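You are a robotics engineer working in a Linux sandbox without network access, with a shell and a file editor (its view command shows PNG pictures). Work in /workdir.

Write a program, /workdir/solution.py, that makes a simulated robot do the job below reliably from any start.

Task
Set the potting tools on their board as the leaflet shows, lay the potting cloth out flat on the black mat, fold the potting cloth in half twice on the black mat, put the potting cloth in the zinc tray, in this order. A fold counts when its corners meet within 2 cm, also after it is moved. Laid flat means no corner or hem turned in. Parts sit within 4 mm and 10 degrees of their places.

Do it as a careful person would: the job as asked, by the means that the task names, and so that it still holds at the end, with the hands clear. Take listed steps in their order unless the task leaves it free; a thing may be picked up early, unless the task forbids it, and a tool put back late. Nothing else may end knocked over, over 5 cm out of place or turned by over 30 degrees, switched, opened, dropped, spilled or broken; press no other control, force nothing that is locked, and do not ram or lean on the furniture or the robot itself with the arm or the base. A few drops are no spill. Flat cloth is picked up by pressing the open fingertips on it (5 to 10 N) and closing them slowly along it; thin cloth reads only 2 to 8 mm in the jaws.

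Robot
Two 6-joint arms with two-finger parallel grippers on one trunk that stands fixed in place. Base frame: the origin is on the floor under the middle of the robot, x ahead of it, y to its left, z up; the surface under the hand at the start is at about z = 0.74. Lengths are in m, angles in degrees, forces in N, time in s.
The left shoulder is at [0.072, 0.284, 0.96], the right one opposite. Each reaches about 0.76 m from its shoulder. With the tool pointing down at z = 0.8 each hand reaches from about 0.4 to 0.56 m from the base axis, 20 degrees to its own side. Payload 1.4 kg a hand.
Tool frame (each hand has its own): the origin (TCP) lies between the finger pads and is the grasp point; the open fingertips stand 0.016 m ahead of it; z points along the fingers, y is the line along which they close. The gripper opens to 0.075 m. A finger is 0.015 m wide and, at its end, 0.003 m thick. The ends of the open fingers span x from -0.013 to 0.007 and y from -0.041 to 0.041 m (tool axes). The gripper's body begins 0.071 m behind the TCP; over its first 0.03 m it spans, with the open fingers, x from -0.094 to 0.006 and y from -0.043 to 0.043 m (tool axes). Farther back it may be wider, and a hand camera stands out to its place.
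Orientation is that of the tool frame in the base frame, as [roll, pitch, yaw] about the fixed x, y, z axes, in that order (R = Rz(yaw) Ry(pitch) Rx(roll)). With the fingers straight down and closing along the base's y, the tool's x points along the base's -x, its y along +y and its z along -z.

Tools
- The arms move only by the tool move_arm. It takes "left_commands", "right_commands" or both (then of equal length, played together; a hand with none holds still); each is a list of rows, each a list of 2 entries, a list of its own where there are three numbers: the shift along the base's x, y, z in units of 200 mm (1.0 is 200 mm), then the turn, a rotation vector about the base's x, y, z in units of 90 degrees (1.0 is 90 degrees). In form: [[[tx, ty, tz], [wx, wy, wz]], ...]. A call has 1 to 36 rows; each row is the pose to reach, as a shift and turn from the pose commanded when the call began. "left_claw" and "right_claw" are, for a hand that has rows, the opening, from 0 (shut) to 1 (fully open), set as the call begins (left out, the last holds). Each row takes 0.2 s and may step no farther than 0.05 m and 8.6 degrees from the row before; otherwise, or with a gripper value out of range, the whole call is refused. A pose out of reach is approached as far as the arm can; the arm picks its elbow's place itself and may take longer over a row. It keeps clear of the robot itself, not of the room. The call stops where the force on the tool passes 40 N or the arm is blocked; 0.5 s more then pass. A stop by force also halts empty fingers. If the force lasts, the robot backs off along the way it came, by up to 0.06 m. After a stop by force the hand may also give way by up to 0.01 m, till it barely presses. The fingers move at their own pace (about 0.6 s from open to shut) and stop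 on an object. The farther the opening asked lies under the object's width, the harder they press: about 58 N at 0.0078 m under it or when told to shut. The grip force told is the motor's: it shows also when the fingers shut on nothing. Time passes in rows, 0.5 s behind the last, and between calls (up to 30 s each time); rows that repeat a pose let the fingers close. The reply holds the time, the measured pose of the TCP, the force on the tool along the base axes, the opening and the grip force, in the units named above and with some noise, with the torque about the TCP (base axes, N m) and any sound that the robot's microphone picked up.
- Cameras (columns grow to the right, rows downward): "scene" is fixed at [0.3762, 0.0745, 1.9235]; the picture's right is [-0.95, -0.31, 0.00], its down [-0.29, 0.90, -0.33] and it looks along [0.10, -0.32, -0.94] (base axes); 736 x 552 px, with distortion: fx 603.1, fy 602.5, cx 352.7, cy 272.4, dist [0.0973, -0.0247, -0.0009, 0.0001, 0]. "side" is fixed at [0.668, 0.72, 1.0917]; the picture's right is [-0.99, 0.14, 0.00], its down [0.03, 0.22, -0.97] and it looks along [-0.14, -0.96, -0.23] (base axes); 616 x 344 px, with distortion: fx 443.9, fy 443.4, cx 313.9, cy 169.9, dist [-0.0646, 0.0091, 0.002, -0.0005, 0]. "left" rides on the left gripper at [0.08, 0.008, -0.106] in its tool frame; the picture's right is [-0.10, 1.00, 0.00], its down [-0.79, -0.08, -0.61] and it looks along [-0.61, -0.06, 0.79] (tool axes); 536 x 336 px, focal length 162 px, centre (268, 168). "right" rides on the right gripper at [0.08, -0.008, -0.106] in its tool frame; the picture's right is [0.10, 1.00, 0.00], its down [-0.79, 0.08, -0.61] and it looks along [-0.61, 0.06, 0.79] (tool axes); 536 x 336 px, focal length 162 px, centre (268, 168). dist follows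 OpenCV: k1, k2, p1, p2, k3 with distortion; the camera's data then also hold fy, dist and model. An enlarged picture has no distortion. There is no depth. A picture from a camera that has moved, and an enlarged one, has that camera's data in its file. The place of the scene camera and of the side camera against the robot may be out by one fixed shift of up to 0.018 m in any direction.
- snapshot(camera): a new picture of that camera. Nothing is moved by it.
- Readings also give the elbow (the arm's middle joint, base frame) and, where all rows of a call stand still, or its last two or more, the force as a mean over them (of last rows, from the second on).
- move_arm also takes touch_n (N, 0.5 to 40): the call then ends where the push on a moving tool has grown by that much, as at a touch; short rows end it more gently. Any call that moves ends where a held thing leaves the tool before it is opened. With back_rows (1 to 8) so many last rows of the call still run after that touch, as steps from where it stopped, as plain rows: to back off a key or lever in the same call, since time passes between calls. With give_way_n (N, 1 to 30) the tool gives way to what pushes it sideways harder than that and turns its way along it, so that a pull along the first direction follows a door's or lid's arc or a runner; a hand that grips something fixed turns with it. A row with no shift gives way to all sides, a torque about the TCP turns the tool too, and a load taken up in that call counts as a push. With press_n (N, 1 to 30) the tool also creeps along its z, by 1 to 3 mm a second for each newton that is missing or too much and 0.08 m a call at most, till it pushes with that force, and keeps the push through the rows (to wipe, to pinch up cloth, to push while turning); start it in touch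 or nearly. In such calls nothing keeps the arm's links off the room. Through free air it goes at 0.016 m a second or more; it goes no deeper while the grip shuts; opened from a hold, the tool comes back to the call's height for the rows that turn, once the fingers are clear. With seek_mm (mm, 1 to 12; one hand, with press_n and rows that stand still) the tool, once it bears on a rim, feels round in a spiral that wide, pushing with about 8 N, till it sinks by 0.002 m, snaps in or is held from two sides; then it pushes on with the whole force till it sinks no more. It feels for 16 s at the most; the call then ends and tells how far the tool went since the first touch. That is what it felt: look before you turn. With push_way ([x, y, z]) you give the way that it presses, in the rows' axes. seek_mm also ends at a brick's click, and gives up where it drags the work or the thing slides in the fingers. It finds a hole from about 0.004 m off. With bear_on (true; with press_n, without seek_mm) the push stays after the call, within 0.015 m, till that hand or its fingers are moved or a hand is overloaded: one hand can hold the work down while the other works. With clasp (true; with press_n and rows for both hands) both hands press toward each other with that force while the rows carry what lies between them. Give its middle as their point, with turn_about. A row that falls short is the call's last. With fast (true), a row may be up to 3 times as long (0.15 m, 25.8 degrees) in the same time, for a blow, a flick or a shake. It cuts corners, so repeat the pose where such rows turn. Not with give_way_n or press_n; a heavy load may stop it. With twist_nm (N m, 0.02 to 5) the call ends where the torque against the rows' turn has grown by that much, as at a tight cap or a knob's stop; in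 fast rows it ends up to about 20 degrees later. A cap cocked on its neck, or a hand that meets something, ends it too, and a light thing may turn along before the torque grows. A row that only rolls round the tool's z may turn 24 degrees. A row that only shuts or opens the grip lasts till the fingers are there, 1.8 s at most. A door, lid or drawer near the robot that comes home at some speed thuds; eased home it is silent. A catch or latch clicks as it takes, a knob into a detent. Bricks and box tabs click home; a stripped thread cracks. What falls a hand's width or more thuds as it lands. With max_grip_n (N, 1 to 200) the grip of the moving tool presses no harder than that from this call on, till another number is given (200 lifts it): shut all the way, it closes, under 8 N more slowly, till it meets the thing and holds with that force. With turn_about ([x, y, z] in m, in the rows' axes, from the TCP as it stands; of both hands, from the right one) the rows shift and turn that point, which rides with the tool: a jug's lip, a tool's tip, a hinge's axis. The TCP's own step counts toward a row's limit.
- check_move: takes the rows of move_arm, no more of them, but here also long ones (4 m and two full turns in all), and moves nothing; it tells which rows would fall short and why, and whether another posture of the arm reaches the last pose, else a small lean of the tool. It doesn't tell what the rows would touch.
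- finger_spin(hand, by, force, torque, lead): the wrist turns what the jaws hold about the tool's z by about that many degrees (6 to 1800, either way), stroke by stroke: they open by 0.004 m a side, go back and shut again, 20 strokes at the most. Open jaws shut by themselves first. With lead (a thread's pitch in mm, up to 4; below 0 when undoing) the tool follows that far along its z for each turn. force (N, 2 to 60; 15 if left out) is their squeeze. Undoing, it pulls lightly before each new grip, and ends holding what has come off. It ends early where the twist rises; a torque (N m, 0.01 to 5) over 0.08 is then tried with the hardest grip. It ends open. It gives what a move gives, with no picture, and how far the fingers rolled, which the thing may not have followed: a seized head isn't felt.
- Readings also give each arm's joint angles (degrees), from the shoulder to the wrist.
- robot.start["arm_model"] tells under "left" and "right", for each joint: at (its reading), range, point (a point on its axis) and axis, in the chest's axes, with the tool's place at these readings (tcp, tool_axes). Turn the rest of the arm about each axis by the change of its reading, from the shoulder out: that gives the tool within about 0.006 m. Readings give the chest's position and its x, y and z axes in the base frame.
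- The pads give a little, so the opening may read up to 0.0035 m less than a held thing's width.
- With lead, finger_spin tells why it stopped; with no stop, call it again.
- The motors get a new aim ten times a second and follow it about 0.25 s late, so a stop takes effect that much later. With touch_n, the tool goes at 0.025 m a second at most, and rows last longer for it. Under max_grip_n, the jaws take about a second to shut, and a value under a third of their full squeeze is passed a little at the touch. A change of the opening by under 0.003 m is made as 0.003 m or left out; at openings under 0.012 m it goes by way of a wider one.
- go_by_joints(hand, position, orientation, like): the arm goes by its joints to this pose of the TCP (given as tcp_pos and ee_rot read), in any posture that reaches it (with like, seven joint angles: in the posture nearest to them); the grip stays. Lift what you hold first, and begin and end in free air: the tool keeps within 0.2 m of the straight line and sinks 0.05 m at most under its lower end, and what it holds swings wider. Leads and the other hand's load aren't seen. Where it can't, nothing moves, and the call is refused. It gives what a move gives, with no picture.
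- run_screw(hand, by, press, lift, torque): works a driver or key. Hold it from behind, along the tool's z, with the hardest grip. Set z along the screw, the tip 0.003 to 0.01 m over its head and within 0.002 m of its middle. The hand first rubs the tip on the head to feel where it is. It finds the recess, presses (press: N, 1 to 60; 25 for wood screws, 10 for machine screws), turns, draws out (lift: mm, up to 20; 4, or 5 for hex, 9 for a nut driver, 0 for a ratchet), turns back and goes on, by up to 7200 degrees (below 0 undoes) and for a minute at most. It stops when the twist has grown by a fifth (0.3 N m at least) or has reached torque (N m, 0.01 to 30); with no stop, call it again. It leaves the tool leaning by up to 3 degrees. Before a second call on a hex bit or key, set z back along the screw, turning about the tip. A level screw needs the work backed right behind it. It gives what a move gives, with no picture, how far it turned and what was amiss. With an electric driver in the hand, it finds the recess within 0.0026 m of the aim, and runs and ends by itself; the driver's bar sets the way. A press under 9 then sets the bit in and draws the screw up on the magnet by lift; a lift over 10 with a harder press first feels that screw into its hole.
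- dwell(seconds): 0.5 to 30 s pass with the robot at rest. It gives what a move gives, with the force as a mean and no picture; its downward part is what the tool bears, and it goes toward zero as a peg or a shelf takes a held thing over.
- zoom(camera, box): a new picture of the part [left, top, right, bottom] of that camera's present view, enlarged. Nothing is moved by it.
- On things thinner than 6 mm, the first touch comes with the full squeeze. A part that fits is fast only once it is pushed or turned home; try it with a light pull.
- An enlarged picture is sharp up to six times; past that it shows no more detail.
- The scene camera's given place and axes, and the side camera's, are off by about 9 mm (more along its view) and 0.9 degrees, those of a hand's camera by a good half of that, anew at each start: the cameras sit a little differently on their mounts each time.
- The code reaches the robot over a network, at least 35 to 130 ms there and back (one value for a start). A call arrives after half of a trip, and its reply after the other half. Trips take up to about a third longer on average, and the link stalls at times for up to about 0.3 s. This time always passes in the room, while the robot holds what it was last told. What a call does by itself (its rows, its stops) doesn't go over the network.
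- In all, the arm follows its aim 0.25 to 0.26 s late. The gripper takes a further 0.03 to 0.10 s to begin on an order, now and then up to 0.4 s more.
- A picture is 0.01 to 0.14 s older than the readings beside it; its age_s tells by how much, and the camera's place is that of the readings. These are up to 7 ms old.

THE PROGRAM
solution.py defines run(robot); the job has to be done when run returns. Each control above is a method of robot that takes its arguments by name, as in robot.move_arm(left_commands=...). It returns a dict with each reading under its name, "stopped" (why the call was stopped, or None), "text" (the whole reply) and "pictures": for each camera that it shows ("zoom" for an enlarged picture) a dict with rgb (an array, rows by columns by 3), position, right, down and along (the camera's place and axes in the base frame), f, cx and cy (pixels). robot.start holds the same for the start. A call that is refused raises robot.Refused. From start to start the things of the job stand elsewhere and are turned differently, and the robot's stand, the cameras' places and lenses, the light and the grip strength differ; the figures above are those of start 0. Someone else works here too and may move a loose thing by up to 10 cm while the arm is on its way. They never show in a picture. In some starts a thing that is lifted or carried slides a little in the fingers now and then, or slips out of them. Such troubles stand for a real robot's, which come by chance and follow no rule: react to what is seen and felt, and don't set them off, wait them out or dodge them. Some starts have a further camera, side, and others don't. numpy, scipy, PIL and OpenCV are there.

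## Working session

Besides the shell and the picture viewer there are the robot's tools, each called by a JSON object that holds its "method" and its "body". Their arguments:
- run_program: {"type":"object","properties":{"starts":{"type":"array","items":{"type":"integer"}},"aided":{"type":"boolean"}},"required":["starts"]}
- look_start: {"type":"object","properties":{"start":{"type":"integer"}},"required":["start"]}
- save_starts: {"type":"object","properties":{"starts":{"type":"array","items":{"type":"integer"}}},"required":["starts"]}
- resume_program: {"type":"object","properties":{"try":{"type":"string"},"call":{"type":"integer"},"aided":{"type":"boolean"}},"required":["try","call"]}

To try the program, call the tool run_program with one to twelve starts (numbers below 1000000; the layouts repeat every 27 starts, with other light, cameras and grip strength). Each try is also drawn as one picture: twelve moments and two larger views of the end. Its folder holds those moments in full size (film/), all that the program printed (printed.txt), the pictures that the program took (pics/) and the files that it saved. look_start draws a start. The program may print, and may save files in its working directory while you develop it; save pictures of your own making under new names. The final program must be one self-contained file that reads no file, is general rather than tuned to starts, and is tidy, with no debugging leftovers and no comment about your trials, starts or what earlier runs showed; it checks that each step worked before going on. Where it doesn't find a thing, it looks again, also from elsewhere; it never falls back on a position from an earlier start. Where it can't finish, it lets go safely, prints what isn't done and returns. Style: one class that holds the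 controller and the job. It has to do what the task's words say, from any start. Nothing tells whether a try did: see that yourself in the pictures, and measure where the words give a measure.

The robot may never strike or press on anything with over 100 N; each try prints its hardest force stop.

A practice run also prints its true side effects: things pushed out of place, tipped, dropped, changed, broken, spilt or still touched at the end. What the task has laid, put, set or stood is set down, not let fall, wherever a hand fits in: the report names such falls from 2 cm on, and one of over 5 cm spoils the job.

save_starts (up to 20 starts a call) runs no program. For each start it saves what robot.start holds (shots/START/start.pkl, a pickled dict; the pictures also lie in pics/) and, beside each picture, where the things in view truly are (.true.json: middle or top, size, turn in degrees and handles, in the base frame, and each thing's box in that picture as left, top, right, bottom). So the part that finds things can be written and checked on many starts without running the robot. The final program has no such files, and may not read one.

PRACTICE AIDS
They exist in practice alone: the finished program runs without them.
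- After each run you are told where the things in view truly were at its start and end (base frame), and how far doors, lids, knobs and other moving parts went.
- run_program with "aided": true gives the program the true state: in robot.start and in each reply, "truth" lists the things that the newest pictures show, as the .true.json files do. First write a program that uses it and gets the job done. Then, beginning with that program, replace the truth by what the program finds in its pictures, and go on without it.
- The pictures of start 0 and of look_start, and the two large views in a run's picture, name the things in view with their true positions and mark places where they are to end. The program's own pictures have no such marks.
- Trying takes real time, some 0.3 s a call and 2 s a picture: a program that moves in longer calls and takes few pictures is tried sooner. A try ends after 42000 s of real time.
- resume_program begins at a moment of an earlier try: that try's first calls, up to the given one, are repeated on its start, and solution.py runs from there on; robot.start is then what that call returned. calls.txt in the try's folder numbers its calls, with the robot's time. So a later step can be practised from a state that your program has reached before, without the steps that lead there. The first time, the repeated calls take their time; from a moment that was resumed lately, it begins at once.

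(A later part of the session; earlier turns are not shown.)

```bash
cd /workdir && sed -n 265,510p src/p_cloth.py; cat src/r_job.py
```

```text
        if best.grips:
            log('   pair', best.text)  # DEV
            return best.grips
        hand = max(HANDS, key=lambda h: worth[h].max())
        k = worth[hand].argmax()
        poses, costs = self.pinch_options(hand, places[hand][k], heading(spots.along[k]), PINCH_GAP)
        return {hand: grip(hand, k, poses[costs.argmin()])} if costs.min() < 50 else None

    def grip_anew(self, hand, grip, camera):
        """The grip at about the same place as a camera shows the cloth now, or None."""
        view = self.look_at_cloth(camera, grip.point, 0.13)
        if view is None:
            return None
        spots = edge_spots(view)
        off = np.linalg.norm(spots.points - grip.point, axis=1)
        k = np.argmax(spots.worth - (off / 0.03) ** 2 + spots.along @ grip.along)
        T, cost = self.pinch_options(hand, spots.points[k], heading(spots.along[k]), PINCH_GAP)
        cost += (3 * (3 - (T[:, :3, :3] * grip.pose[:3, :3]).sum((1, 2)))
                 + 2 * crowding(self.arms_apart({hand: T, OTHER[hand]: self.where(OTHER[hand])[None]}, PINCH_GAP)))
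        log('   moved', hand, camera, np.round((spots.points[k] - grip.point) * 1e3), 'hem %.1f worth %.1f cost %.1f' % (spots.hem[k], spots.worth[k], cost.min()))  # DEV
        if off[k] > 0.045 or spots.worth[k] < -1.5 or cost.min() >= 50:
            return None
        return NS(spot=grip.spot, point=spots.points[k], along=spots.along[k], hem=spots.hem[k], pose=T[cost.argmin()])

    def take_edge(self, hand, grip):
        """Looks at a spot of the edge once more and pinches it; gives the grip that holds, or None."""
        for attempt in range(3):
            seen = self.grip_anew(hand, grip, "scene")
            if seen is None and not self.travel(hand, shifted(grip.pose, 0.1 * UP), PINCH_GAP):
                seen = self.grip_anew(hand, grip, hand)
            if seen is None:
                break
            grip, gap = seen, PINCH_GAP + 0.005 * attempt
            T = shifted(grip.pose, lift_to(0.006 * attempt * across(grip.along), 0.0))
            if self.travel(hand, shifted(T, 0.07 * UP), gap, still=0):
                break
            dev_pinch(self, hand, T)  # DEV
            if self.pinch({hand: T}, gap) and (self.gap(hand) < 0.009 or attempt == 2):
                return grip
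            self.let_go([hand], PINCH_GAP)
        return None

    def lay_from_one_hand(self, hand, grip):
        """Draws the cloth over the mat with the one hand that holds it."""
        grip.inward = heading(self.mat[:2, 3] - self.tip(hand)[:2])
        self.carry({hand: [np.r_[(self.tip(hand)[:2] + self.mat[:2, 3]) / 2, max(self.tip(hand)[2], MAT_Z + 0.25)]]})
        return self.lay_down(self.lay_options([hand], 0.0, [(0.0, 0.03), (0.34, 0.14)], 0.07), 0.36, {hand: grip})

    def lay_from_both_hands(self, view, held, overturn):
        """Lifts the cloth, draws it taut and lays it down; if it can with the side that lay up still up, or else turned over as asked."""
        span, middle = held["left"].spot - held["right"].spot, (held["left"].spot + held["right"].spot) / 2
        body = (view.middle - middle) @ across(unit(span)) * (-1 if overturn else 1)
        width = norm(self.tip("left") - self.tip("right"))
        first = self.lay_options(HANDS, 0.3, [(-0.045, 0.17), (0.33, HALF_SIDE)], 0.07)[0]
        line = first.ends["left"] - first.ends["right"]
        over = (first.ends["left"] + first.ends["right"]) / 2 - 0.18 * first.way
        up = {h: np.r_[self.tip(h)[:2] + 0.3 * (view.middle - middle), MAT_Z + 0.16] for h in HANDS}
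        high = {h: np.r_[over + SIDE[h] * unit(line) * max(width, min(width + 0.04, 0.2)) / 2, MAT_Z + 0.41] for h in HANDS}
        swing = turn([0, 0, wrap(heading(line) - heading(span))])
        if not self.carry({h: [up[h], high[h]] for h in HANDS}, {h: [held[h].pose[:3, :3], swing @ held[h].pose[:3, :3]] for h in HANDS}):
            log('   NO LIFT')  # DEV
            return None
        width = self.stretch(0.47)
        if not all(map(self.holds_cloth, HANDS)):
            return None
        dev_hang(self)  # DEV
        length = float(np.interp(width, [0.2, 0.3, 0.37, 0.43], [0.39, 0.33, 0.315, 0.29]))
        outline = [(-0.02, width / 2 + 0.02), (length, min(width / 2 + 0.05, HALF_SIDE))]
        options = sorted(self.lay_options(HANDS, width, outline, 0.07, 0.32 < width < 0.38), key=lambda o: o.cost + 1.0 * (o.side * body < -0.04))
        log('   flip', round(body, 3), options[0].side)  # DEV
        for side in (options[0].side, -options[0].side):
            for h in HANDS:
                held[h].inward = heading(span) + side * math.pi / 2
            laid = self.lay_down([o for o in options if o.side == side], length, held)
            if laid:
                return laid
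        return None

    def put_down(self, gap=0.04):
        """Brings whatever cloth the hands still hold down to the mat, and lets go."""
        hands = [h for h in HANDS if self.gap(h) < 0.03 and not self.parked(h)]
        for _ in range(3):
            high = [h for h in hands if self.holds_cloth(h) and self.tip(h)[2] > MAT_Z + 0.03]
            if high:
                inward = self.mat[:2, 3] - np.mean([self.tip(h)[:2] for h in high], 0)
                log('   put down', high)  # DEV
                any(self.carry({h: [np.r_[self.tip(h)[:2] + s * inward, MAT_Z + 0.015]] for h in high}, free=False) for s in (0.7, 1.0, 0.3, 0.0))
        if hands:
            self.let_go(hands, gap)

    def spread_once(self, view, grips, overturn):
        """Takes the cloth by its edge, with both hands or one, and lays it down anew; gives the way that its free side trails."""
        held = {}
        for grip in grips.values():
            if norm(grip.point - grip.spot) > 0 and self.draw_cloth(grip.spot + 0.008 * across(grip.along), grip.point - grip.spot, gap=0.035):
                self.park()
                dev_fetched(self, grips)  # DEV
        for hand in grips:
            grip = self.take_edge(hand, grips[hand])
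            if grip is not None:
                held[hand] = grip
                if len(held) < len(grips):
                    self.carry({hand: [self.tip(hand) + lift_to(0.015 * unit(grips[OTHER[hand]].point - grip.point), 0.0)]}, still=0)
        laid = self.lay_from_both_hands(view, held, overturn) if len(held) == 2 else None
        holding = [h for h in held if self.holds_cloth(h)]
        if len(holding) == 1 and (self.tip(holding[0])[2] > MAT_Z + 0.08 or view.share < 0.5 or len(grips) == 1):
            self.work_jaws([OTHER[holding[0]]], PINCH_GAP)
            self.park([OTHER[holding[0]]])
            laid = self.lay_from_one_hand(holding[0], held[holding[0]])
        self.put_down()
        return -laid.way if laid else np.zeros(2)

    # ------------------------------------------------------------ smoothing the cloth

    def cloth_in_sight(self):
        """The cloth, wherever it lies on the table, as the scene camera shows it or else a hand's; or None."""
        self.park()
        self.track_furniture(self.picture("scene"))
        looks = [("scene", middle) for middle in (None, *apply(self.table_frame(), [[0, 0.4, 0], [0, -0.4, 0]])[:, :2])]
        for camera, middle in itertools.chain(looks, ((hand, None) for hand in self.lookouts())):
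            view = self.look_at_cloth(camera, middle)
            if view is not None and view.share > 0.08:
                return view
        return None

    def best_square(self, corners):
        """The corners of the nearest good place on the mat for the outspread cloth."""
        ground, middle = self.ground_costs(), corners.mean(0)
        yaw = heading(sum(direction(heading(c - middle) - k * math.pi / 2) for k, c in enumerate(corners)))
        middles, options = box_grid(self.mat[:2, 3], (0.08, 0.08), 0.008)[:, :2], []
        for swing in np.radians(np.arange(-44, 45, 4)):
            cost = (8 * self.footprint_costs(ground, middles, direction(yaw + swing + math.pi / 4), (CLOTH_SIDE / 2 + 0.01,) * 2)
                    + np.linalg.norm(middles - middle, axis=1) + 0.2 * abs(swing) + 4 * np.maximum(middles[:, 0] - 0.5, 0))
            options.append((cost.min(), middles[cost.argmin()], yaw + swing))
        _, middle, yaw = min(options, key=lambda o: o[0])
        return np.array([middle + CLOTH_SIDE / math.sqrt(2) * direction(yaw + k * math.pi / 2) for k in range(4)])

    def draw_cloth(self, point, by, swing=0.0, gap=STROKE_GAP, height=MAT_Z):
        """Strokes the cloth from a point by a shift and a turn, with the hand that is best for it; tells whether one could."""
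        options, moves = [], [flat_pose(*point + s * by, 0.0, s * swing) @ pose(p=-lift_to(point, 0.0)) for s in (0.5, 1.0)]
        for hand, off in itertools.product(HANDS, (0.0, 0.4, -0.4, 0.8, -0.8, 1.2, -1.2)):
            T, cost = self.pinch_options(hand, point, heading(point - SHOULDER[hand][:2]) + math.pi / 2 + off, gap, 0.0, moves, height)
            _, room = self.pose_quality(hand, np.array(moves) @ T[cost.argmin()], gap, ("table", OTHER[hand]))
            options.append((cost.min() + 0.1 * abs(off) + norm(point - SHOULDER[hand][:2]) + 50 * (room.min() < 0.006), hand, T[cost.argmin()]))
        cost, hand, T = min(options, key=lambda o: o[0])
        if cost < 50:
            self.stroke(hand, T, by, gap, swing)
        return cost < 50

    def unroll(self, state, side, hemmed):
        """Draws the cloth away from a side that is pleated, or rolled under if its hem does not show; tells whether a hand could."""
        a, b, shorts = state.corners[side - 2], state.corners[side - 1], np.maximum(state.short[[side - 3, side - 1]], 0.006)
        ground, out, run = self.ground_costs(), across(unit(a - b)), min((0.015 if hemmed else 0.045) + 1.1 * shorts.max(), 0.135)
        edge, hem = a + (b - a) * (0.2 + 0.6 * shorts[1] / shorts.sum()), np.linspace(a, b, 20)
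        ways = sorted((direction(heading(out) + off) for off in (0.0, 0.25, -0.25)),
                      key=lambda way: self.footprint_costs(ground, (a + b) / 2 - HALF_SIDE * out + run * way, out, (HALF_SIDE,) * 2) - 3 * way @ out)
        strokes = [(edge - inset * out, part * run * way) for part in (1.0, 0.75) for inset in (0.035, 0.06, 0.09, 0.12) for way in ways
                   if map_value(ground, ground.free, hem + (part * run - 0.01) * way).min() > 0]
        return any(map_value(ground, ground.room, point + by) > 0.035 and self.draw_cloth(point, by, gap=WIDE_GAP) for point, by in strokes)

    def draw_corner(self, state, goal, worn):
        """Strokes the corner outward that most needs it, and has been least worn by strokes; gives the wear after that."""
        out = np.array([unit(c - goal.mean(0)) for c in goal])
        hidden = np.maximum(state.missing, np.maximum(state.notches, np.roll(state.notches, 1)))
        short = np.maximum(state.short, 0)
        need = (np.roll(hidden, 2) + 0.5 * hidden + 0.4 * np.maximum(state.slack, 0) + 0.3 * (short + np.roll(short, 1))
                + 0.5 * ((goal - state.corners) * out).sum(1))
        for k in np.argsort(-(need + 0.01) * 0.45 ** worn[state.ranks]):
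            by = goal[k] - state.corners[k] + out[k] * min(0.008 + 1.5 * hidden[k - 2], 0.05)
            outward = float(np.clip(by @ out[k], 0.016, 0.08))
            by = outward * out[k] + np.clip(by @ across(out[k]), -outward, outward) * across(out[k])
            point = state.corners[k] - out[k] * (0.036 + state.missing[k])
            if (state.missing[k] < 0.008 or k == state.missing.argmin()) and self.draw_cloth(point, by):
                return 0.7 * worn + (np.arange(4) == state.ranks[k])
        return worn

    def iron_corner(self, state, k):
        """Sweeps a fingertip outward under a corner that is turned in on top, and presses that flat; tells whether a hand could."""
        out = unit(state.corners[k] - state.middle)
        point, back = state.corners[k] - out * (0.007 + WIDE_GAP / 2), pose(p=lift_to(-out * max(0.065, 2 * state.missing[k] + 0.005), 0.0))
        options = {h: self.pinch_options(h, point, heading(out), WIDE_GAP, 0.5, [back]) for h in HANDS}
        hand = min(HANDS, key=lambda h: options[h][1].min())
        T = options[hand][0][options[hand][1].argmin()]
        T = shifted(T, (lift_to(out, 0.0) - T[:3, 1] * np.sign(T[:2, 1] @ out)) * WIDE_GAP / 2)
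        log('   iron', hand, k, '%.1f' % options[hand][1].min())  # DEV
        if options[hand][1].min() >= 50 or self.travel(hand, shifted(back @ T, 0.05 * UP), WIDE_GAP):
            return False
        for goal, step in ((shifted(back @ T, 0.006 * UP), 0.02), (shifted(T, 0.005 * UP), 0.012)):
            self.follow({hand: [shifted(goal, 0.0015 * UP)]}, step)
            self.settle(hand, goal, 0.002, 2)
        self.follow({hand: [shifted(T, 0.001 * UP)]}, 0.006, free=False)
        self.press({hand: T}, WIDE_GAP, PINCH_FORCE)
        self.let_go([hand], WIDE_GAP)
        return True

    def smooth(self, view, trailing):
        """Strokes the cloth outward until it lies square on the mat, or gets no better; gives the last view of it, or None."""
        worn, ironed, least, pulls = np.zeros(4), np.zeros(4), [], 0
        for count in range(20):
            state = view and squareness(view, heading(self.mat[:, 0]))
            if not state or not state.outspread:
                break
            goal, rolled = self.best_square(state.corners), rolled_side(view, state, trailing)
            astray = np.linalg.norm(goal - state.corners, axis=1).max()
            dev_smooth(self, view, state, astray)  # DEV
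            least.append(min(least[-1:] + [max(state.flaw, 0.3 * astray)]))
            if state.flaw < FLAT_FLAW + 0.0002 * count and astray < 0.018 + 0.003 * count:
                break
            if rolled and pulls < 4 and self.unroll(state, *rolled):
                pulls, trailing = pulls + 1, unit(state.corners[rolled[0]] - state.corners[rolled[0] - 1])
            elif state.short.max() > 0.05 or (len(least) > 5 and least[-1] > 0.85 * least[-6]):
                break
            else:
                turned_in = state.missing * (np.roll(worn[state.ranks], 2) + ironed[state.ranks] > 0.4) * (state.short.max() < 0.025)
                k = turned_in.argmax()
                if turned_in[k] > 2 * FLAT_FLAW and ironed[state.ranks[k]] > 1:
                    break
                if turned_in[k] > FLAT_FLAW and ironed[state.ranks[k]] < 2 and self.iron_corner(state, k):
                    ironed[state.ranks[k]] += 1
                else:
                    worn = self.draw_corner(state, goal, worn)
            view = self.cloth_in_sight()
        return view

    def lay_flat(self):
        """Lays the cloth out until it lies flat on the mat; gives the view of it, or None.

        A corner that stays turned in can only be ironed out from above, so the cloth is then turned over."""
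        rng, trailing, self.heap = np.random.default_rng(int(self.reading["clock"])), np.zeros(2), []
        stalled, widest, turns, overturn = 0, 0.0, 0, False
        for _ in self.spreads:
            view, smoothed = self.cloth_in_sight(), not overturn
            view = self.smooth(view, trailing) if smoothed else view
            if view is None:
                continue
            state = squareness(view)
            overhang = distance_to(solid(self.mat, (*MAT_HALF, 0.1)), lift_to(state.corners, MAT_Z)).max()
            if state.outspread and state.flaw < FLAT_FLAW * min(1.4 + 0.3 * turns, 2.3) and overhang < 0.04:
                return view
            overturn = smoothed and view.share > 0.93 and state.missing.max() > max(1.4 * FLAT_FLAW, state.short.max())
            stalled, widest = (0, view.share) if view.share > min(widest + 0.04, 0.9) or stalled == 5 else (stalled + 1, widest)
            grips = self.choose_grips(view, trailing, rng, 0.03 + 0.07 * stalled, stalled < 5 or view.share > 0.68)
            dev_round(self, view, grips); overturn and log('   OVERTURN')  # DEV
            trailing, turns = self.spread_once(view, grips, overturn) if grips else trailing, turns + overturn
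        return None

    # ------------------------------------------------------------ the job

    def take_bearings(self):
        """Finds mat, board and tray and measures the arms against them; tells whether it found them."""
        self.park()
        if not any(self.survey() for _ in range(3)):
            return False
        self.calibrate()
        self.review()
        return True

    def fill_board(self):
        self.clear_board()
        return self.set_tools()

    def put_cloth_away(self):
        """Lays the cloth out, folds it twice and puts it in the tray; it begins anew where a step has not worked."""
        self.clear_tray()
        dev_stage(self, 'items')  # DEV
        for _ in range(4):
            closed = self.fold_once()
            creases = None if closed is None else self.fold_again(closed)
            if creases is not None and self.stow_cloth(creases):
                return True
        return False

    def leave_off(self):
        """Sets down what the hands hold, opens them and takes them clear."""
        self.put_down()
        for hand in HANDS:
            if self.reading[hand + "_grip_force"] > 3 and self.gap(hand) > 0.03:
                self.carry({hand: [lift_to(self.tip(hand), MAT_Z + 0.035)]}, free=False)
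                self.let_go([hand], FULL_GAP)
        self.park()

    def attempt(self, step):
        """Takes a step and tells whether it worked; after a refused call or a picture that makes no sense it is begun anew."""
        for count in range(3):
            try:
                if count:
                    self.leave_off()
                return step()
            except (self.robot.Refused, ValueError, IndexError, cv2.error) as trouble:
                print("Interrupted:", trouble)
                log('INTERRUPTED', traceback.format_exc()[-900:])  # DEV
        return False

    def perform(self):
        """Takes the steps in their order until one fails; gives those that are not done."""
        steps = {"finding mat, board and tray": self.take_bearings, "setting the tools on their board": self.fill_board,
                 "laying out and folding the cloth and putting it in the tray": self.put_cloth_away}
        undone = list(itertools.dropwhile(lambda name: self.attempt(steps[name]), steps))
        if self.homes and not self.attempt(self.return_furniture):
            undone.append("putting board and tray back in their places")
        self.attempt(self.leave_off)
        return undone
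```

```bash
cd /workdir && cat src/q_fold.py
```

```text
    # ------------------------------------------------------------ folding

    def footprint_costs(self, ground, middles, u, half):
        """How unfit the mat is for a rectangle of cloth at these middles, with its first half size along u."""
        shape = box_grid((0, 0), half, 0.02)[:, :2] @ np.array([u, across(u)])
        return map_value(ground, ground.cost, np.asarray(middles)[..., None, :] + shape).mean(-1)

    def crease_grips(self, view, corners, sides, insets):
        """The ways for two hands to pinch a crease that runs from the middle of one of these sides to the opposite one."""
        halves, grips = (corners + np.roll(corners, -1, 0)) / 2, []
        for k in sides:
            u = unit(halves[k] - halves[k - 2])
            left, right = inset_point(view, halves[k], -u, insets[k]), inset_point(view, halves[k - 2], u, insets[k - 2])
            poses, cost = self.pinch_pair({"left": left, "right": right}, dict.fromkeys(HANDS, heading(across(u))), FOLD_GAP)
            grips.append(NS(u=u, middle=(left + right) / 2, reach=norm(left - right) / 2, poses=poses, cost=cost, inner=None))
        return [grip for grip in grips if grip.cost < 50]

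    def strip_grips(self, view, strip):
        """The ways to pinch the strip across its middle, each with the inner pinch that the hand at the open edge makes first."""
        grips, rest = self.crease_grips(view, strip.corners, (0, 2), (HEM_INSET, 0.0, RIDGE_INSET, 0.0)), RIDGE_INSET - OPEN_INSET
        for grip in grips:
            hand = min(HANDS, key=lambda h: SIDE[h] * grip.u @ strip.facing)
            grip.inner, grip.middle, grip.reach = {hand: grip.poses[hand]}, grip.middle + SIDE[hand] * grip.u * rest / 2, grip.reach + rest / 2
            T, cost = self.pinch_options(hand, grip.middle + SIDE[hand] * grip.u * grip.reach, heading(across(grip.u)), RIDGE_GAP, 0.0)
            cost += (50 * (T[:, :3, 1] @ grip.poses[hand][:3, 1] < 0)
                     + 2 * crowding(self.arms_apart({hand: T, OTHER[hand]: grip.poses[OTHER[hand]][None]}, FOLD_GAP)))
            grip.poses[hand], grip.cost = T[cost.argmin()], 0.3 * grip.cost + cost.min()
        return [grip for grip in grips if grip.cost < 50]

    def fold_places(self, grips, run, sequel):
        """Where cloth that hangs from its crease may be laid after such a run, best first; sequel(way) rates the way that the crease comes to face."""
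        ground, middles, places = self.ground_costs(), box_grid(self.mat[:2, 3], (0.14, 0.14), 0.014)[:, :2], []
        for grip, side in itertools.product(grips, (1, -1)):
            way, width = side * across(grip.u), grip.reach + HEM_INSET + 0.01
            cost = (grip.cost + sequel(way) + 8 * self.footprint_costs(ground, middles, grip.u, (width, HALF_SIDE / 2 + 0.015))
                    + 0.15 * self.footprint_costs(ground, middles - way * (run - 0.1), grip.u, (width, 0.02)) + np.linalg.norm(middles - grip.middle, axis=1))
            for h in HANDS:
                end = middles + SIDE[h] * grip.u * grip.reach + way * (HALF_SIDE / 2 - RIDGE)
                last, first = (np.linalg.norm(p - SHOULDER[h][:2], axis=1) for p in (end, end - way * (run - 0.02)))
                cost = cost + (8 * np.maximum(last - 0.5, 0) + 8 * np.maximum(first - 0.6, 0) + 8 * np.maximum(0.26 - np.minimum(last, first), 0)
                               + 15 * np.maximum(0.06 - map_value(ground, ground.room, end), 0))
            places += [NS(cost=float(cost[k]), grip=grip, way=way, middle=middles[k]) for k in np.argsort(cost)[[0, 8, 30, 80]]]
        return sorted(places, key=lambda place: place.cost)

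    def plan_folds(self, grips, route, sequel, closed=(0, 0)):
        """Ways to lift the cloth by its crease and lay it down along a route, with its closed edge the higher one; best first."""
        found, (backs, heights, tilts, slants) = [], np.array([(0, HALF_SIDE + 0.032, 0, 0), *route]).T
        for place in self.fold_places(grips, backs[1], sequel):
            grip = place.grip
            middles = np.c_[place.middle + np.outer(HALF_SIDE / 2 - RIDGE - backs, place.way), MAT_Z + heights]
            middles[0, :2] = grip.middle
            arms = grip.reach * np.c_[np.outer(np.cos(slants), grip.u), np.sin(slants) * np.sign(grip.u @ closed)]
            turns = [turn(tilt * lift_to(across(place.way), 0.0)) for tilt in tilts]
            place.plans, effort = self.plan_routes(grip.poses, {h: middles + SIDE[h] * arms for h in HANDS},
                                                   {h: [R @ grip.poses[h][:3, :3] for R in turns] for h in HANDS}, creased=True)
            place.parts = (grip.cost, place.cost, effort)  # DEV
            place.cost += 0.2 * effort
            found += [place] if effort < 50 else []
            if len(found) == 6:
                break
        return sorted(found, key=lambda place: place.cost)

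    def to_tray(self):
        return unit(self.tray[:2, 3] - self.mat[:2, 3])

    def hover_for(self, grip):
        for hand, T in grip.poses.items():
            if norm(self.where(hand) - shifted(T, 0.06 * UP)) > 0.1:
                self.travel(hand, shifted(T, 0.06 * UP), FOLD_GAP, still=2)

    def corner_rise(self, corners, k):
        """How high a corner stands: seen at a slant from the nearer hand, it juts out over the hem that runs across the view."""
        hand = min(HANDS, key=lambda h: norm(self.tip(h)[:2] - corners[k]))
        sight = lift_to(corners[k], MAT_Z) - (self.where(hand) @ MOUNT[hand])[:3, 3]
        hem, out = sorted((unit(corners[k] - corners[k - i]) for i in (1, 3)), key=lambda u: u @ sight[:2])
        near = self.look_at_cloth(hand, corners[k] - 0.04 * hem - 0.015 * out, 0.08)
        if near is None:
            return 0.0
        along, beyond = np.array([-hem, out]) @ (near.outline[plan_sample(near, near.unknown, near.outline[None])[0] == 0] - corners[k]).T
        tip, rest = along < 0.035, (along > 0.045) & (beyond > -0.03)
        dev_near(self, near, None, corners[k])  # DEV
        if min(tip.sum(), rest.sum()) < 10:
            return 0.0
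        return (beyond[tip].max() - np.median(beyond[rest])) / max(out @ sight[:2] / -sight[2] - 0.4, 0.4)

    def first_folds(self, view):
        """Ways to make the first fold, best first. A corner that stands up is best put in the lower layer, where it is held down."""
        corners = hem_corners(view)
        grips = self.crease_grips(view, corners, range(4), [HEM_INSET] * 4)
        if not grips:
            return []
        self.hover_for(min(grips, key=lambda grip: grip.cost))
        rises = np.array([self.corner_rise(corners, k) for k in range(4)])
        dev_rises(self, corners, rises)  # DEV
        return self.plan_folds(grips, FIRST_FOLD, lambda way: 150 * np.clip(rises - 0.007, 0, 0.02) @ ((corners - view.middle) @ way < 0)
                               - 0.2 * way @ self.to_tray())

    def second_folds(self, view, strip):
        return self.plan_folds(self.strip_grips(view, strip), SECOND_FOLD,
                               lambda way: 0.5 * way[0] - 0.3 * unit(way + strip.facing) @ self.to_tray(), strip.facing)

    def strip_places(self, strip):
        """The strip's present place and the best place on the mat for its second fold, each with its cost."""
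        ground, middles = self.ground_costs(), np.vstack([strip.middle, box_grid(self.mat[:2, 3], (0.14, 0.14), 0.014)[:, :2]])
        reach, places = np.max([np.linalg.norm(middles - SHOULDER[h][:2], axis=1) for h in HANDS], 0), []
        for swing in np.radians(np.roll(np.arange(-120, 121, 10), -12)):
            facing = direction(heading(strip.facing) + swing)
            cost = (6 * self.footprint_costs(ground, middles, facing, (HALF_SIDE / 2 + 0.01, HALF_SIDE + 0.01)) + 0.25 * abs(swing)
                    + 2 * np.linalg.norm(middles - strip.middle, axis=1) - 0.3 * facing @ self.to_tray() + 1.5 * facing[0] ** 2
                    + 5 * np.maximum(reach - 0.46, 0))
            for k in [0] * (not places) + list(np.argsort(cost)[[0, 5, 15]]):
                points = middles[k] + np.outer([HALF_SIDE / 2 - HEM_INSET, RIDGE_INSET - HALF_SIDE / 2 + 0.004 * bool(places)], facing)
                grip = 0.6 * min(self.pinch_pair(dict(zip(HANDS, points[::s])), dict.fromkeys(HANDS, heading(across(facing))), FOLD_GAP)[1] for s in (1, -1))
                places.append(NS(cost=cost[k] + grip, middle=middles[k], swing=swing, grip=grip))
        return places[0], min(places[1:], key=lambda place: place.cost)

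    def steer_strip(self, strip, place):
        """Draws the strip by the corner, and in the way, that bring it nearest to a place."""
        ground, options, length = self.ground_costs(), [], across(strip.facing)
        for corner, angle, run in itertools.product(strip.corners, np.radians(range(0, 101, 20)), (0.025, 0.05, 0.09, 0.13)):
            out, aside = (u * np.sign(u @ (corner - strip.middle)) for u in (length, strip.facing))
            point, by = corner - 0.028 * (out + aside), run * (math.cos(angle) * out + math.sin(angle) * aside)
            corners, swing = towed(strip.corners, point, by)
            lying = self.footprint_costs(ground, corners.mean(0), direction(heading(length) + swing), (HALF_SIDE, HALF_SIDE / 2))
            cramped = max(0.03 - map_value(ground, ground.room, point + by), 0) + 0.01 * map_value(ground, ground.cost, np.array([point, point + by])).sum()
            options.append((0.3 * abs(place.swing - swing) + norm(place.middle - corners.mean(0)) + 0.15 * lying + 3 * cramped + 0.1 * run, point, by, swing))
        return any(self.draw_cloth(*option[1:]) for option in sorted(options, key=lambda o: o[0])[:25])

    def arrange_strip(self, closed):
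        """Turns and straightens the strip until both hands can take it across its middle; gives the view and the strip, or None."""
        for attempt in range(14):
            view = self.cloth_in_sight()
            strip = view and oblong(view, closed)
            if not strip or not 0.4 < view.share < 0.56:
                return None
            closed, short, (here, best) = strip.facing, CLOTH_SIDE - strip.sides[[0, 2]], self.strip_places(strip)
            flaw = max(*short, *strip.ragged[[0, 2]], 0.7 * strip.skew)
            dev_strip(self, view, strip, flaw, here, best)  # DEV
            if attempt == 13 and flaw < 0.02:
                return view, strip
            if flaw < 0.035 and (here.grip > best.grip + 1.2 or here.cost > best.cost + 0.5 + 0.15 * attempt):
                self.steer_strip(strip, best)
            elif flaw > 0.008 + 0.0004 * attempt:
                k = 2 * int(short.argmax())
                ends = sorted(((k, k + 1), (k + 1, k)), key=lambda e: (strip.corners[e[0]] - strip.corners[e[1]]) @ (strip.middle - best.middle))
                any(self.draw_cloth(strip.corners[i] + 0.04 * unit(strip.middle - strip.corners[i]) + 0.01 * unit(strip.corners[3 - i] - strip.corners[i]),
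                                    (0.015 + flaw) * unit(strip.corners[i] - strip.corners[other])) for i, other in ends)
            else:
                return view, strip
        return None

    def grip_ridge(self, hand, T):
        """Brings the parted fingers, clear of the mat, to a pose astride a ridge of cloth and shuts them; tells whether they hold it."""
        self.follow({hand: [shifted(T, 0.001 * UP)]}, 0.015)
        self.settle(hand, T, 0.002, 2)
        self.work_jaws([hand], 0, 2, max_grip_n=25)
        log('   ridge', hand, self.gap(hand))  # DEV
        return self.holds_cloth(hand)

    def pinch_strip(self, poses, inner):
        """Takes both layers of the strip. Only a pinch at its closed edge raises both, so the other hand follows that ridge outward."""
        (hand, T), = inner.items()
        if not self.pinch({OTHER[hand]: poses[OTHER[hand]]}, FOLD_GAP, 0.03, 0.003):
            return False
        self.follow({hand: [shifted(T, 0.045 * UP)]}, claws={hand: RIDGE_GAP})
        self.settle(hand, shifted(T, 0.045 * UP), 0.002, 2)
        if not self.grip_ridge(hand, shifted(T, 0.005 * UP)):
            return False
        self.follow({hand: [shifted(T, 0.03 * UP), shifted(T, 0.01 * UP)]}, 0.015)
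        self.work_jaws([hand], 0.022)
        return self.grip_ridge(hand, shifted(poses[hand], 0.007 * UP))

    def fold(self, view, places, thinnest):
        """Pinches the crease with both hands, lifts the cloth and lays it at the first passable place; gives that place, or None."""
        for place in places:
            poses = place.grip.poses
            self.hover_for(place.grip)
            if self.passable({h: [T, *place.plans[h]] for h, T in poses.items()}):
                break
        else:
            return None
        dev_place(self, place)  # DEV
        shifts = {h: self.cloth_shift(h, view, apply(T, FINGERTIP)[:2]) for h, T in poses.items()}
        if any(shift is None for shift in shifts.values()):
            return None
        poses, between = {h: shifted(T, lift_to(shifts[h], 0.0)) for h, T in poses.items()}, lift_to(sum(shifts.values()) / 2, 0.0)
        if place.grip.inner:
            held = self.pinch_strip(poses, {h: shifted(T, between) for h, T in place.grip.inner.items()})
        else:
            held = self.pinch(poses, FOLD_GAP, 0.012, 0.003)
        dev_ridge(self, view, place, shifts)  # DEV
        if not held or not all(thinnest < self.gap(h) < 0.009 for h in HANDS):
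            self.let_go(HANDS, FOLD_GAP)
            return None
        held = not self.follow(place.plans, 0.03, free=False) and all(map(self.holds_cloth, HANDS))
        dev_laid(self)  # DEV
        self.release_crease(HANDS)
        return place if held else None

    def release_crease(self, hands):
        """Opens a little and draws the fingers back off the crease."""
        if max(self.tip(h)[2] for h in hands) > MAT_Z + 0.03:
            return self.put_down()
        self.work_jaws(hands, 0.016)
        back = {h: shifted(self.where(h), 0.004 * UP - 0.035 * self.where(h)[:3, 2]) for h in hands}
        return self.follow({h: [T, shifted(T, 0.05 * UP)] for h, T in back.items()}, 0.02, still=0)

    def fold_once(self):
        """Lays the cloth out flat and folds it in half; gives the way that the crease faces, or None."""
        for _ in range(4):
            view = self.lay_flat()
            if view is None:
                break
            dev_stage(self, 'flat')  # DEV
            place = self.fold(view, self.first_folds(view), 0.001)
            if place:
                return place.way
        return None

    def fold_again(self, closed):
        """Folds the strip, whose crease faces this way, in half; gives the ways that both creases face, or None."""
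        dev_stage(self, 'fold1', closed)  # DEV
        for _ in range(3):
            view, strip = self.arrange_strip(closed) or (None, None)
            if strip is None:
                break
            dev_stage(self, 'strip', strip.facing)  # DEV
            closed, place = strip.facing, self.fold(view, self.second_folds(view, strip), 0.00295)
            if place:
                return closed, place.way
        return None

    # ------------------------------------------------------------ taking the folded cloth to the tray

    def aim_packet(self, creases):
        """Turns the folded cloth until its closed corner points at the tray; gives its view and outline, or None if it is not folded."""
        for attempt in range(5):
            view = self.cloth_in_sight()
            if view is None or not 0.19 < view.share < 0.32:
                return None
            packet = oblong(view, creases[1])
            packet.creases = across(packet.facing) * np.sign(across(packet.facing) @ creases[0]), packet.facing
            swing = wrap(heading(self.tray[:2, 3] - packet.middle) - heading(sum(packet.creases)))
            dev_packet(self, view, packet, swing)  # DEV
            if abs(swing) < 0.3 or attempt == 4:
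                break
            swing = next((s for s in np.clip(swing, -1.4, 1.4) * np.array([1, 0.6, 0.3]) if self.draw_cloth(packet.middle, np.zeros(2), s, WIDE_GAP)), 0.0)
            creases = [direction(heading(way) + swing) for way in packet.creases]
        return view, packet

    def plan_tow(self, point, inward, by):
        """How one hand, tilted toward the folded cloth, takes its crease at a point and tows it, low, over the rim into the tray.

        Where the tray is far off, the hand turns on the way and keeps to the tray's near side."""
        best = NS(cost=math.inf)
        for swing, tilt, hand in itertools.product((0.0, 0.3, -0.3, 0.6, -0.6), (0.7, 0.45, 0.15), HANDS):
            end = point + by - 0.05 * abs(swing) * unit(point + by - SHOULDER[hand][:2])
            route = [*lift_to([point + 0.04 * unit(by), end - 0.03 * unit(by)], MAT_Z + TOW_HEIGHT), lift_to(end, TRAY_Z + 0.009)]
            poses, costs = self.pinch_options(hand, point, heading(inward), TOW_GAP, 0.0, [pose(p=0.03 * UP - 0.03 * tilt * inward)],
                                              MAT_Z + 0.005 + 0.01 * tilt, tilt * np.cross(inward, UP))
            costs += 6 * abs(swing) + 7 * (0.7 - tilt) + 50 * (lowest(poses, TOW_GAP, 0.025) < MAT_Z + 0.006)
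            for half in np.split(np.arange(len(poses)), 2):
                k = half[costs[half].argmin()]
                if costs[k] < min(best.cost, 50):
                    axes = [turn(s * swing * UP) @ poses[k, :3, :3] for s in (0, 1, 1)]
                    plans, cost = self.plan_routes({hand: poses[k]}, {hand: route}, {hand: axes}, creased=True)
                    if cost < 50 and costs[k] + 0.2 * cost < best.cost:
                        best = NS(cost=costs[k] + 0.2 * cost, hand=hand, pose=poses[k], plans=plans, run=0.025 * tilt)
        return best

    def scoop(self, hand, T, inward, run):
        """Slides the parted fingers this far inward round a crease and shuts them, lower and deeper where they miss a layer."""
        for depth in (0.0, 0.005):
            goal = shifted(T, depth * (inward - 0.4 * UP))
            before = shifted(goal, -run * inward)
            self.work_jaws([hand], TOW_GAP)
            for station, step in ((shifted(before, 0.025 * UP), 0.02), (before, 0.012), (goal, 0.008)):
                self.follow({hand: [station]}, step)
                self.settle(hand, station, 0.002, 2)
            self.work_jaws([hand], 0, 2, max_grip_n=25)
            log('   tow grip', self.gap(hand), np.round((self.tip(hand) - apply(goal, FINGERTIP)) * 1e3, 1)); dev_scoop(self, hand)  # DEV
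            if self.gap(hand) > 0.004:
                break

    def tow(self, view, packet, aside, wary):
        """Takes the folded cloth this far from its closed corner and tows it into the tray; tells whether it was held."""
        k = int((packet.corners[1] - packet.corners[0]) @ packet.creases[0] > 0)
        apex, along, back = packet.corners[k], packet.corners[1 - k] - packet.corners[k], packet.corners[3 - k] - packet.corners[k]
        point = apex + unit(back) * np.clip(norm(back) - HALF_SIDE + RIDGE - 0.008, 0.004, 0.012) + aside * unit(along)
        by, inward = self.tray[:2, 3] - packet.middle, lift_to(unit(across(along) * (across(along) @ back)), 0.0)
        plan = self.plan_tow(point, inward, by + 0.015 * unit(by))
        log('   tow', plan.cost, plan.cost < 50 and (plan.hand, plan.run), 'size', packet.sides)  # DEV
        if plan.cost >= 50:
            self.draw_cloth(apex + 0.07 * unit(packet.middle - apex), 0.09 * unit(unit(by) * (norm(by) > 0.4) + 0.5 * unit(-apex)), gap=RIDGE_GAP)
            return False
        hand = plan.hand
        self.travel(hand, shifted(plan.pose, 0.05 * UP), RIDGE_GAP, still=2)
        shift = self.cloth_shift(hand, view, point)
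        if shift is None and wary:
            return False
        self.scoop(hand, plan.pose if shift is None else shifted(plan.pose, lift_to(shift / 2, 0.0)), inward, plan.run)
        if not self.holds_cloth(hand):
            self.let_go([hand], RIDGE_GAP)
            return False
        self.follow(plan.plans, 0.025, free=False)
        dev_laid(self)  # DEV
        self.release_crease([hand])
        return True

    def settle_in_tray(self):
        """Slides the folded cloth off the tray's rim, square into its middle; gives the view of it once it lies inside, or None."""
        for attempt in range(4):
            self.park()
            self.track_furniture(self.picture("scene"))
            view = self.look_at_cloth("scene", self.tray[:2, 3], 0.3)
            if view is None:
                break
            margin = (TRAY_HALF - np.abs(apply(inverse(self.tray), lift_to(view.outline, TRAY_Z))[:, :2])).min()
            dev_tray(self, view, margin)  # DEV
            if margin > (0.026, 0.016, 0.008, 0.004)[attempt]:
                return view
            packet = oblong(view, self.tray[:2, 0])
            if attempt == 3 or norm(packet.middle - self.tray[:2, 3]) > 0.11:
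                break
            swing = 0.8 * wrap(heading(self.tray[:, 0]) - heading(packet.facing))
            self.draw_cloth(packet.middle, self.tray[:2, 3] - packet.middle, swing, WIDE_GAP, TRAY_Z + 0.002)
        return None

    def stow_cloth(self, creases):
        """Brings the folded cloth, whose creases face these ways, into the tray; tells whether it lies there and is still folded."""
        dev_stage(self, 'fold2', creases)  # DEV
        for attempt, aside in enumerate((0.03, 0.03, 0.03, 0.045, 0.06, 0.03, 0.045)):
            view, packet = self.aim_packet(creases) or (None, None)
            if packet is None:
                break
            creases, view = packet.creases, self.tow(view, packet, aside, attempt < 1) and self.settle_in_tray()
            if view:
                return 0.19 < view.share < 0.32
        return False
```

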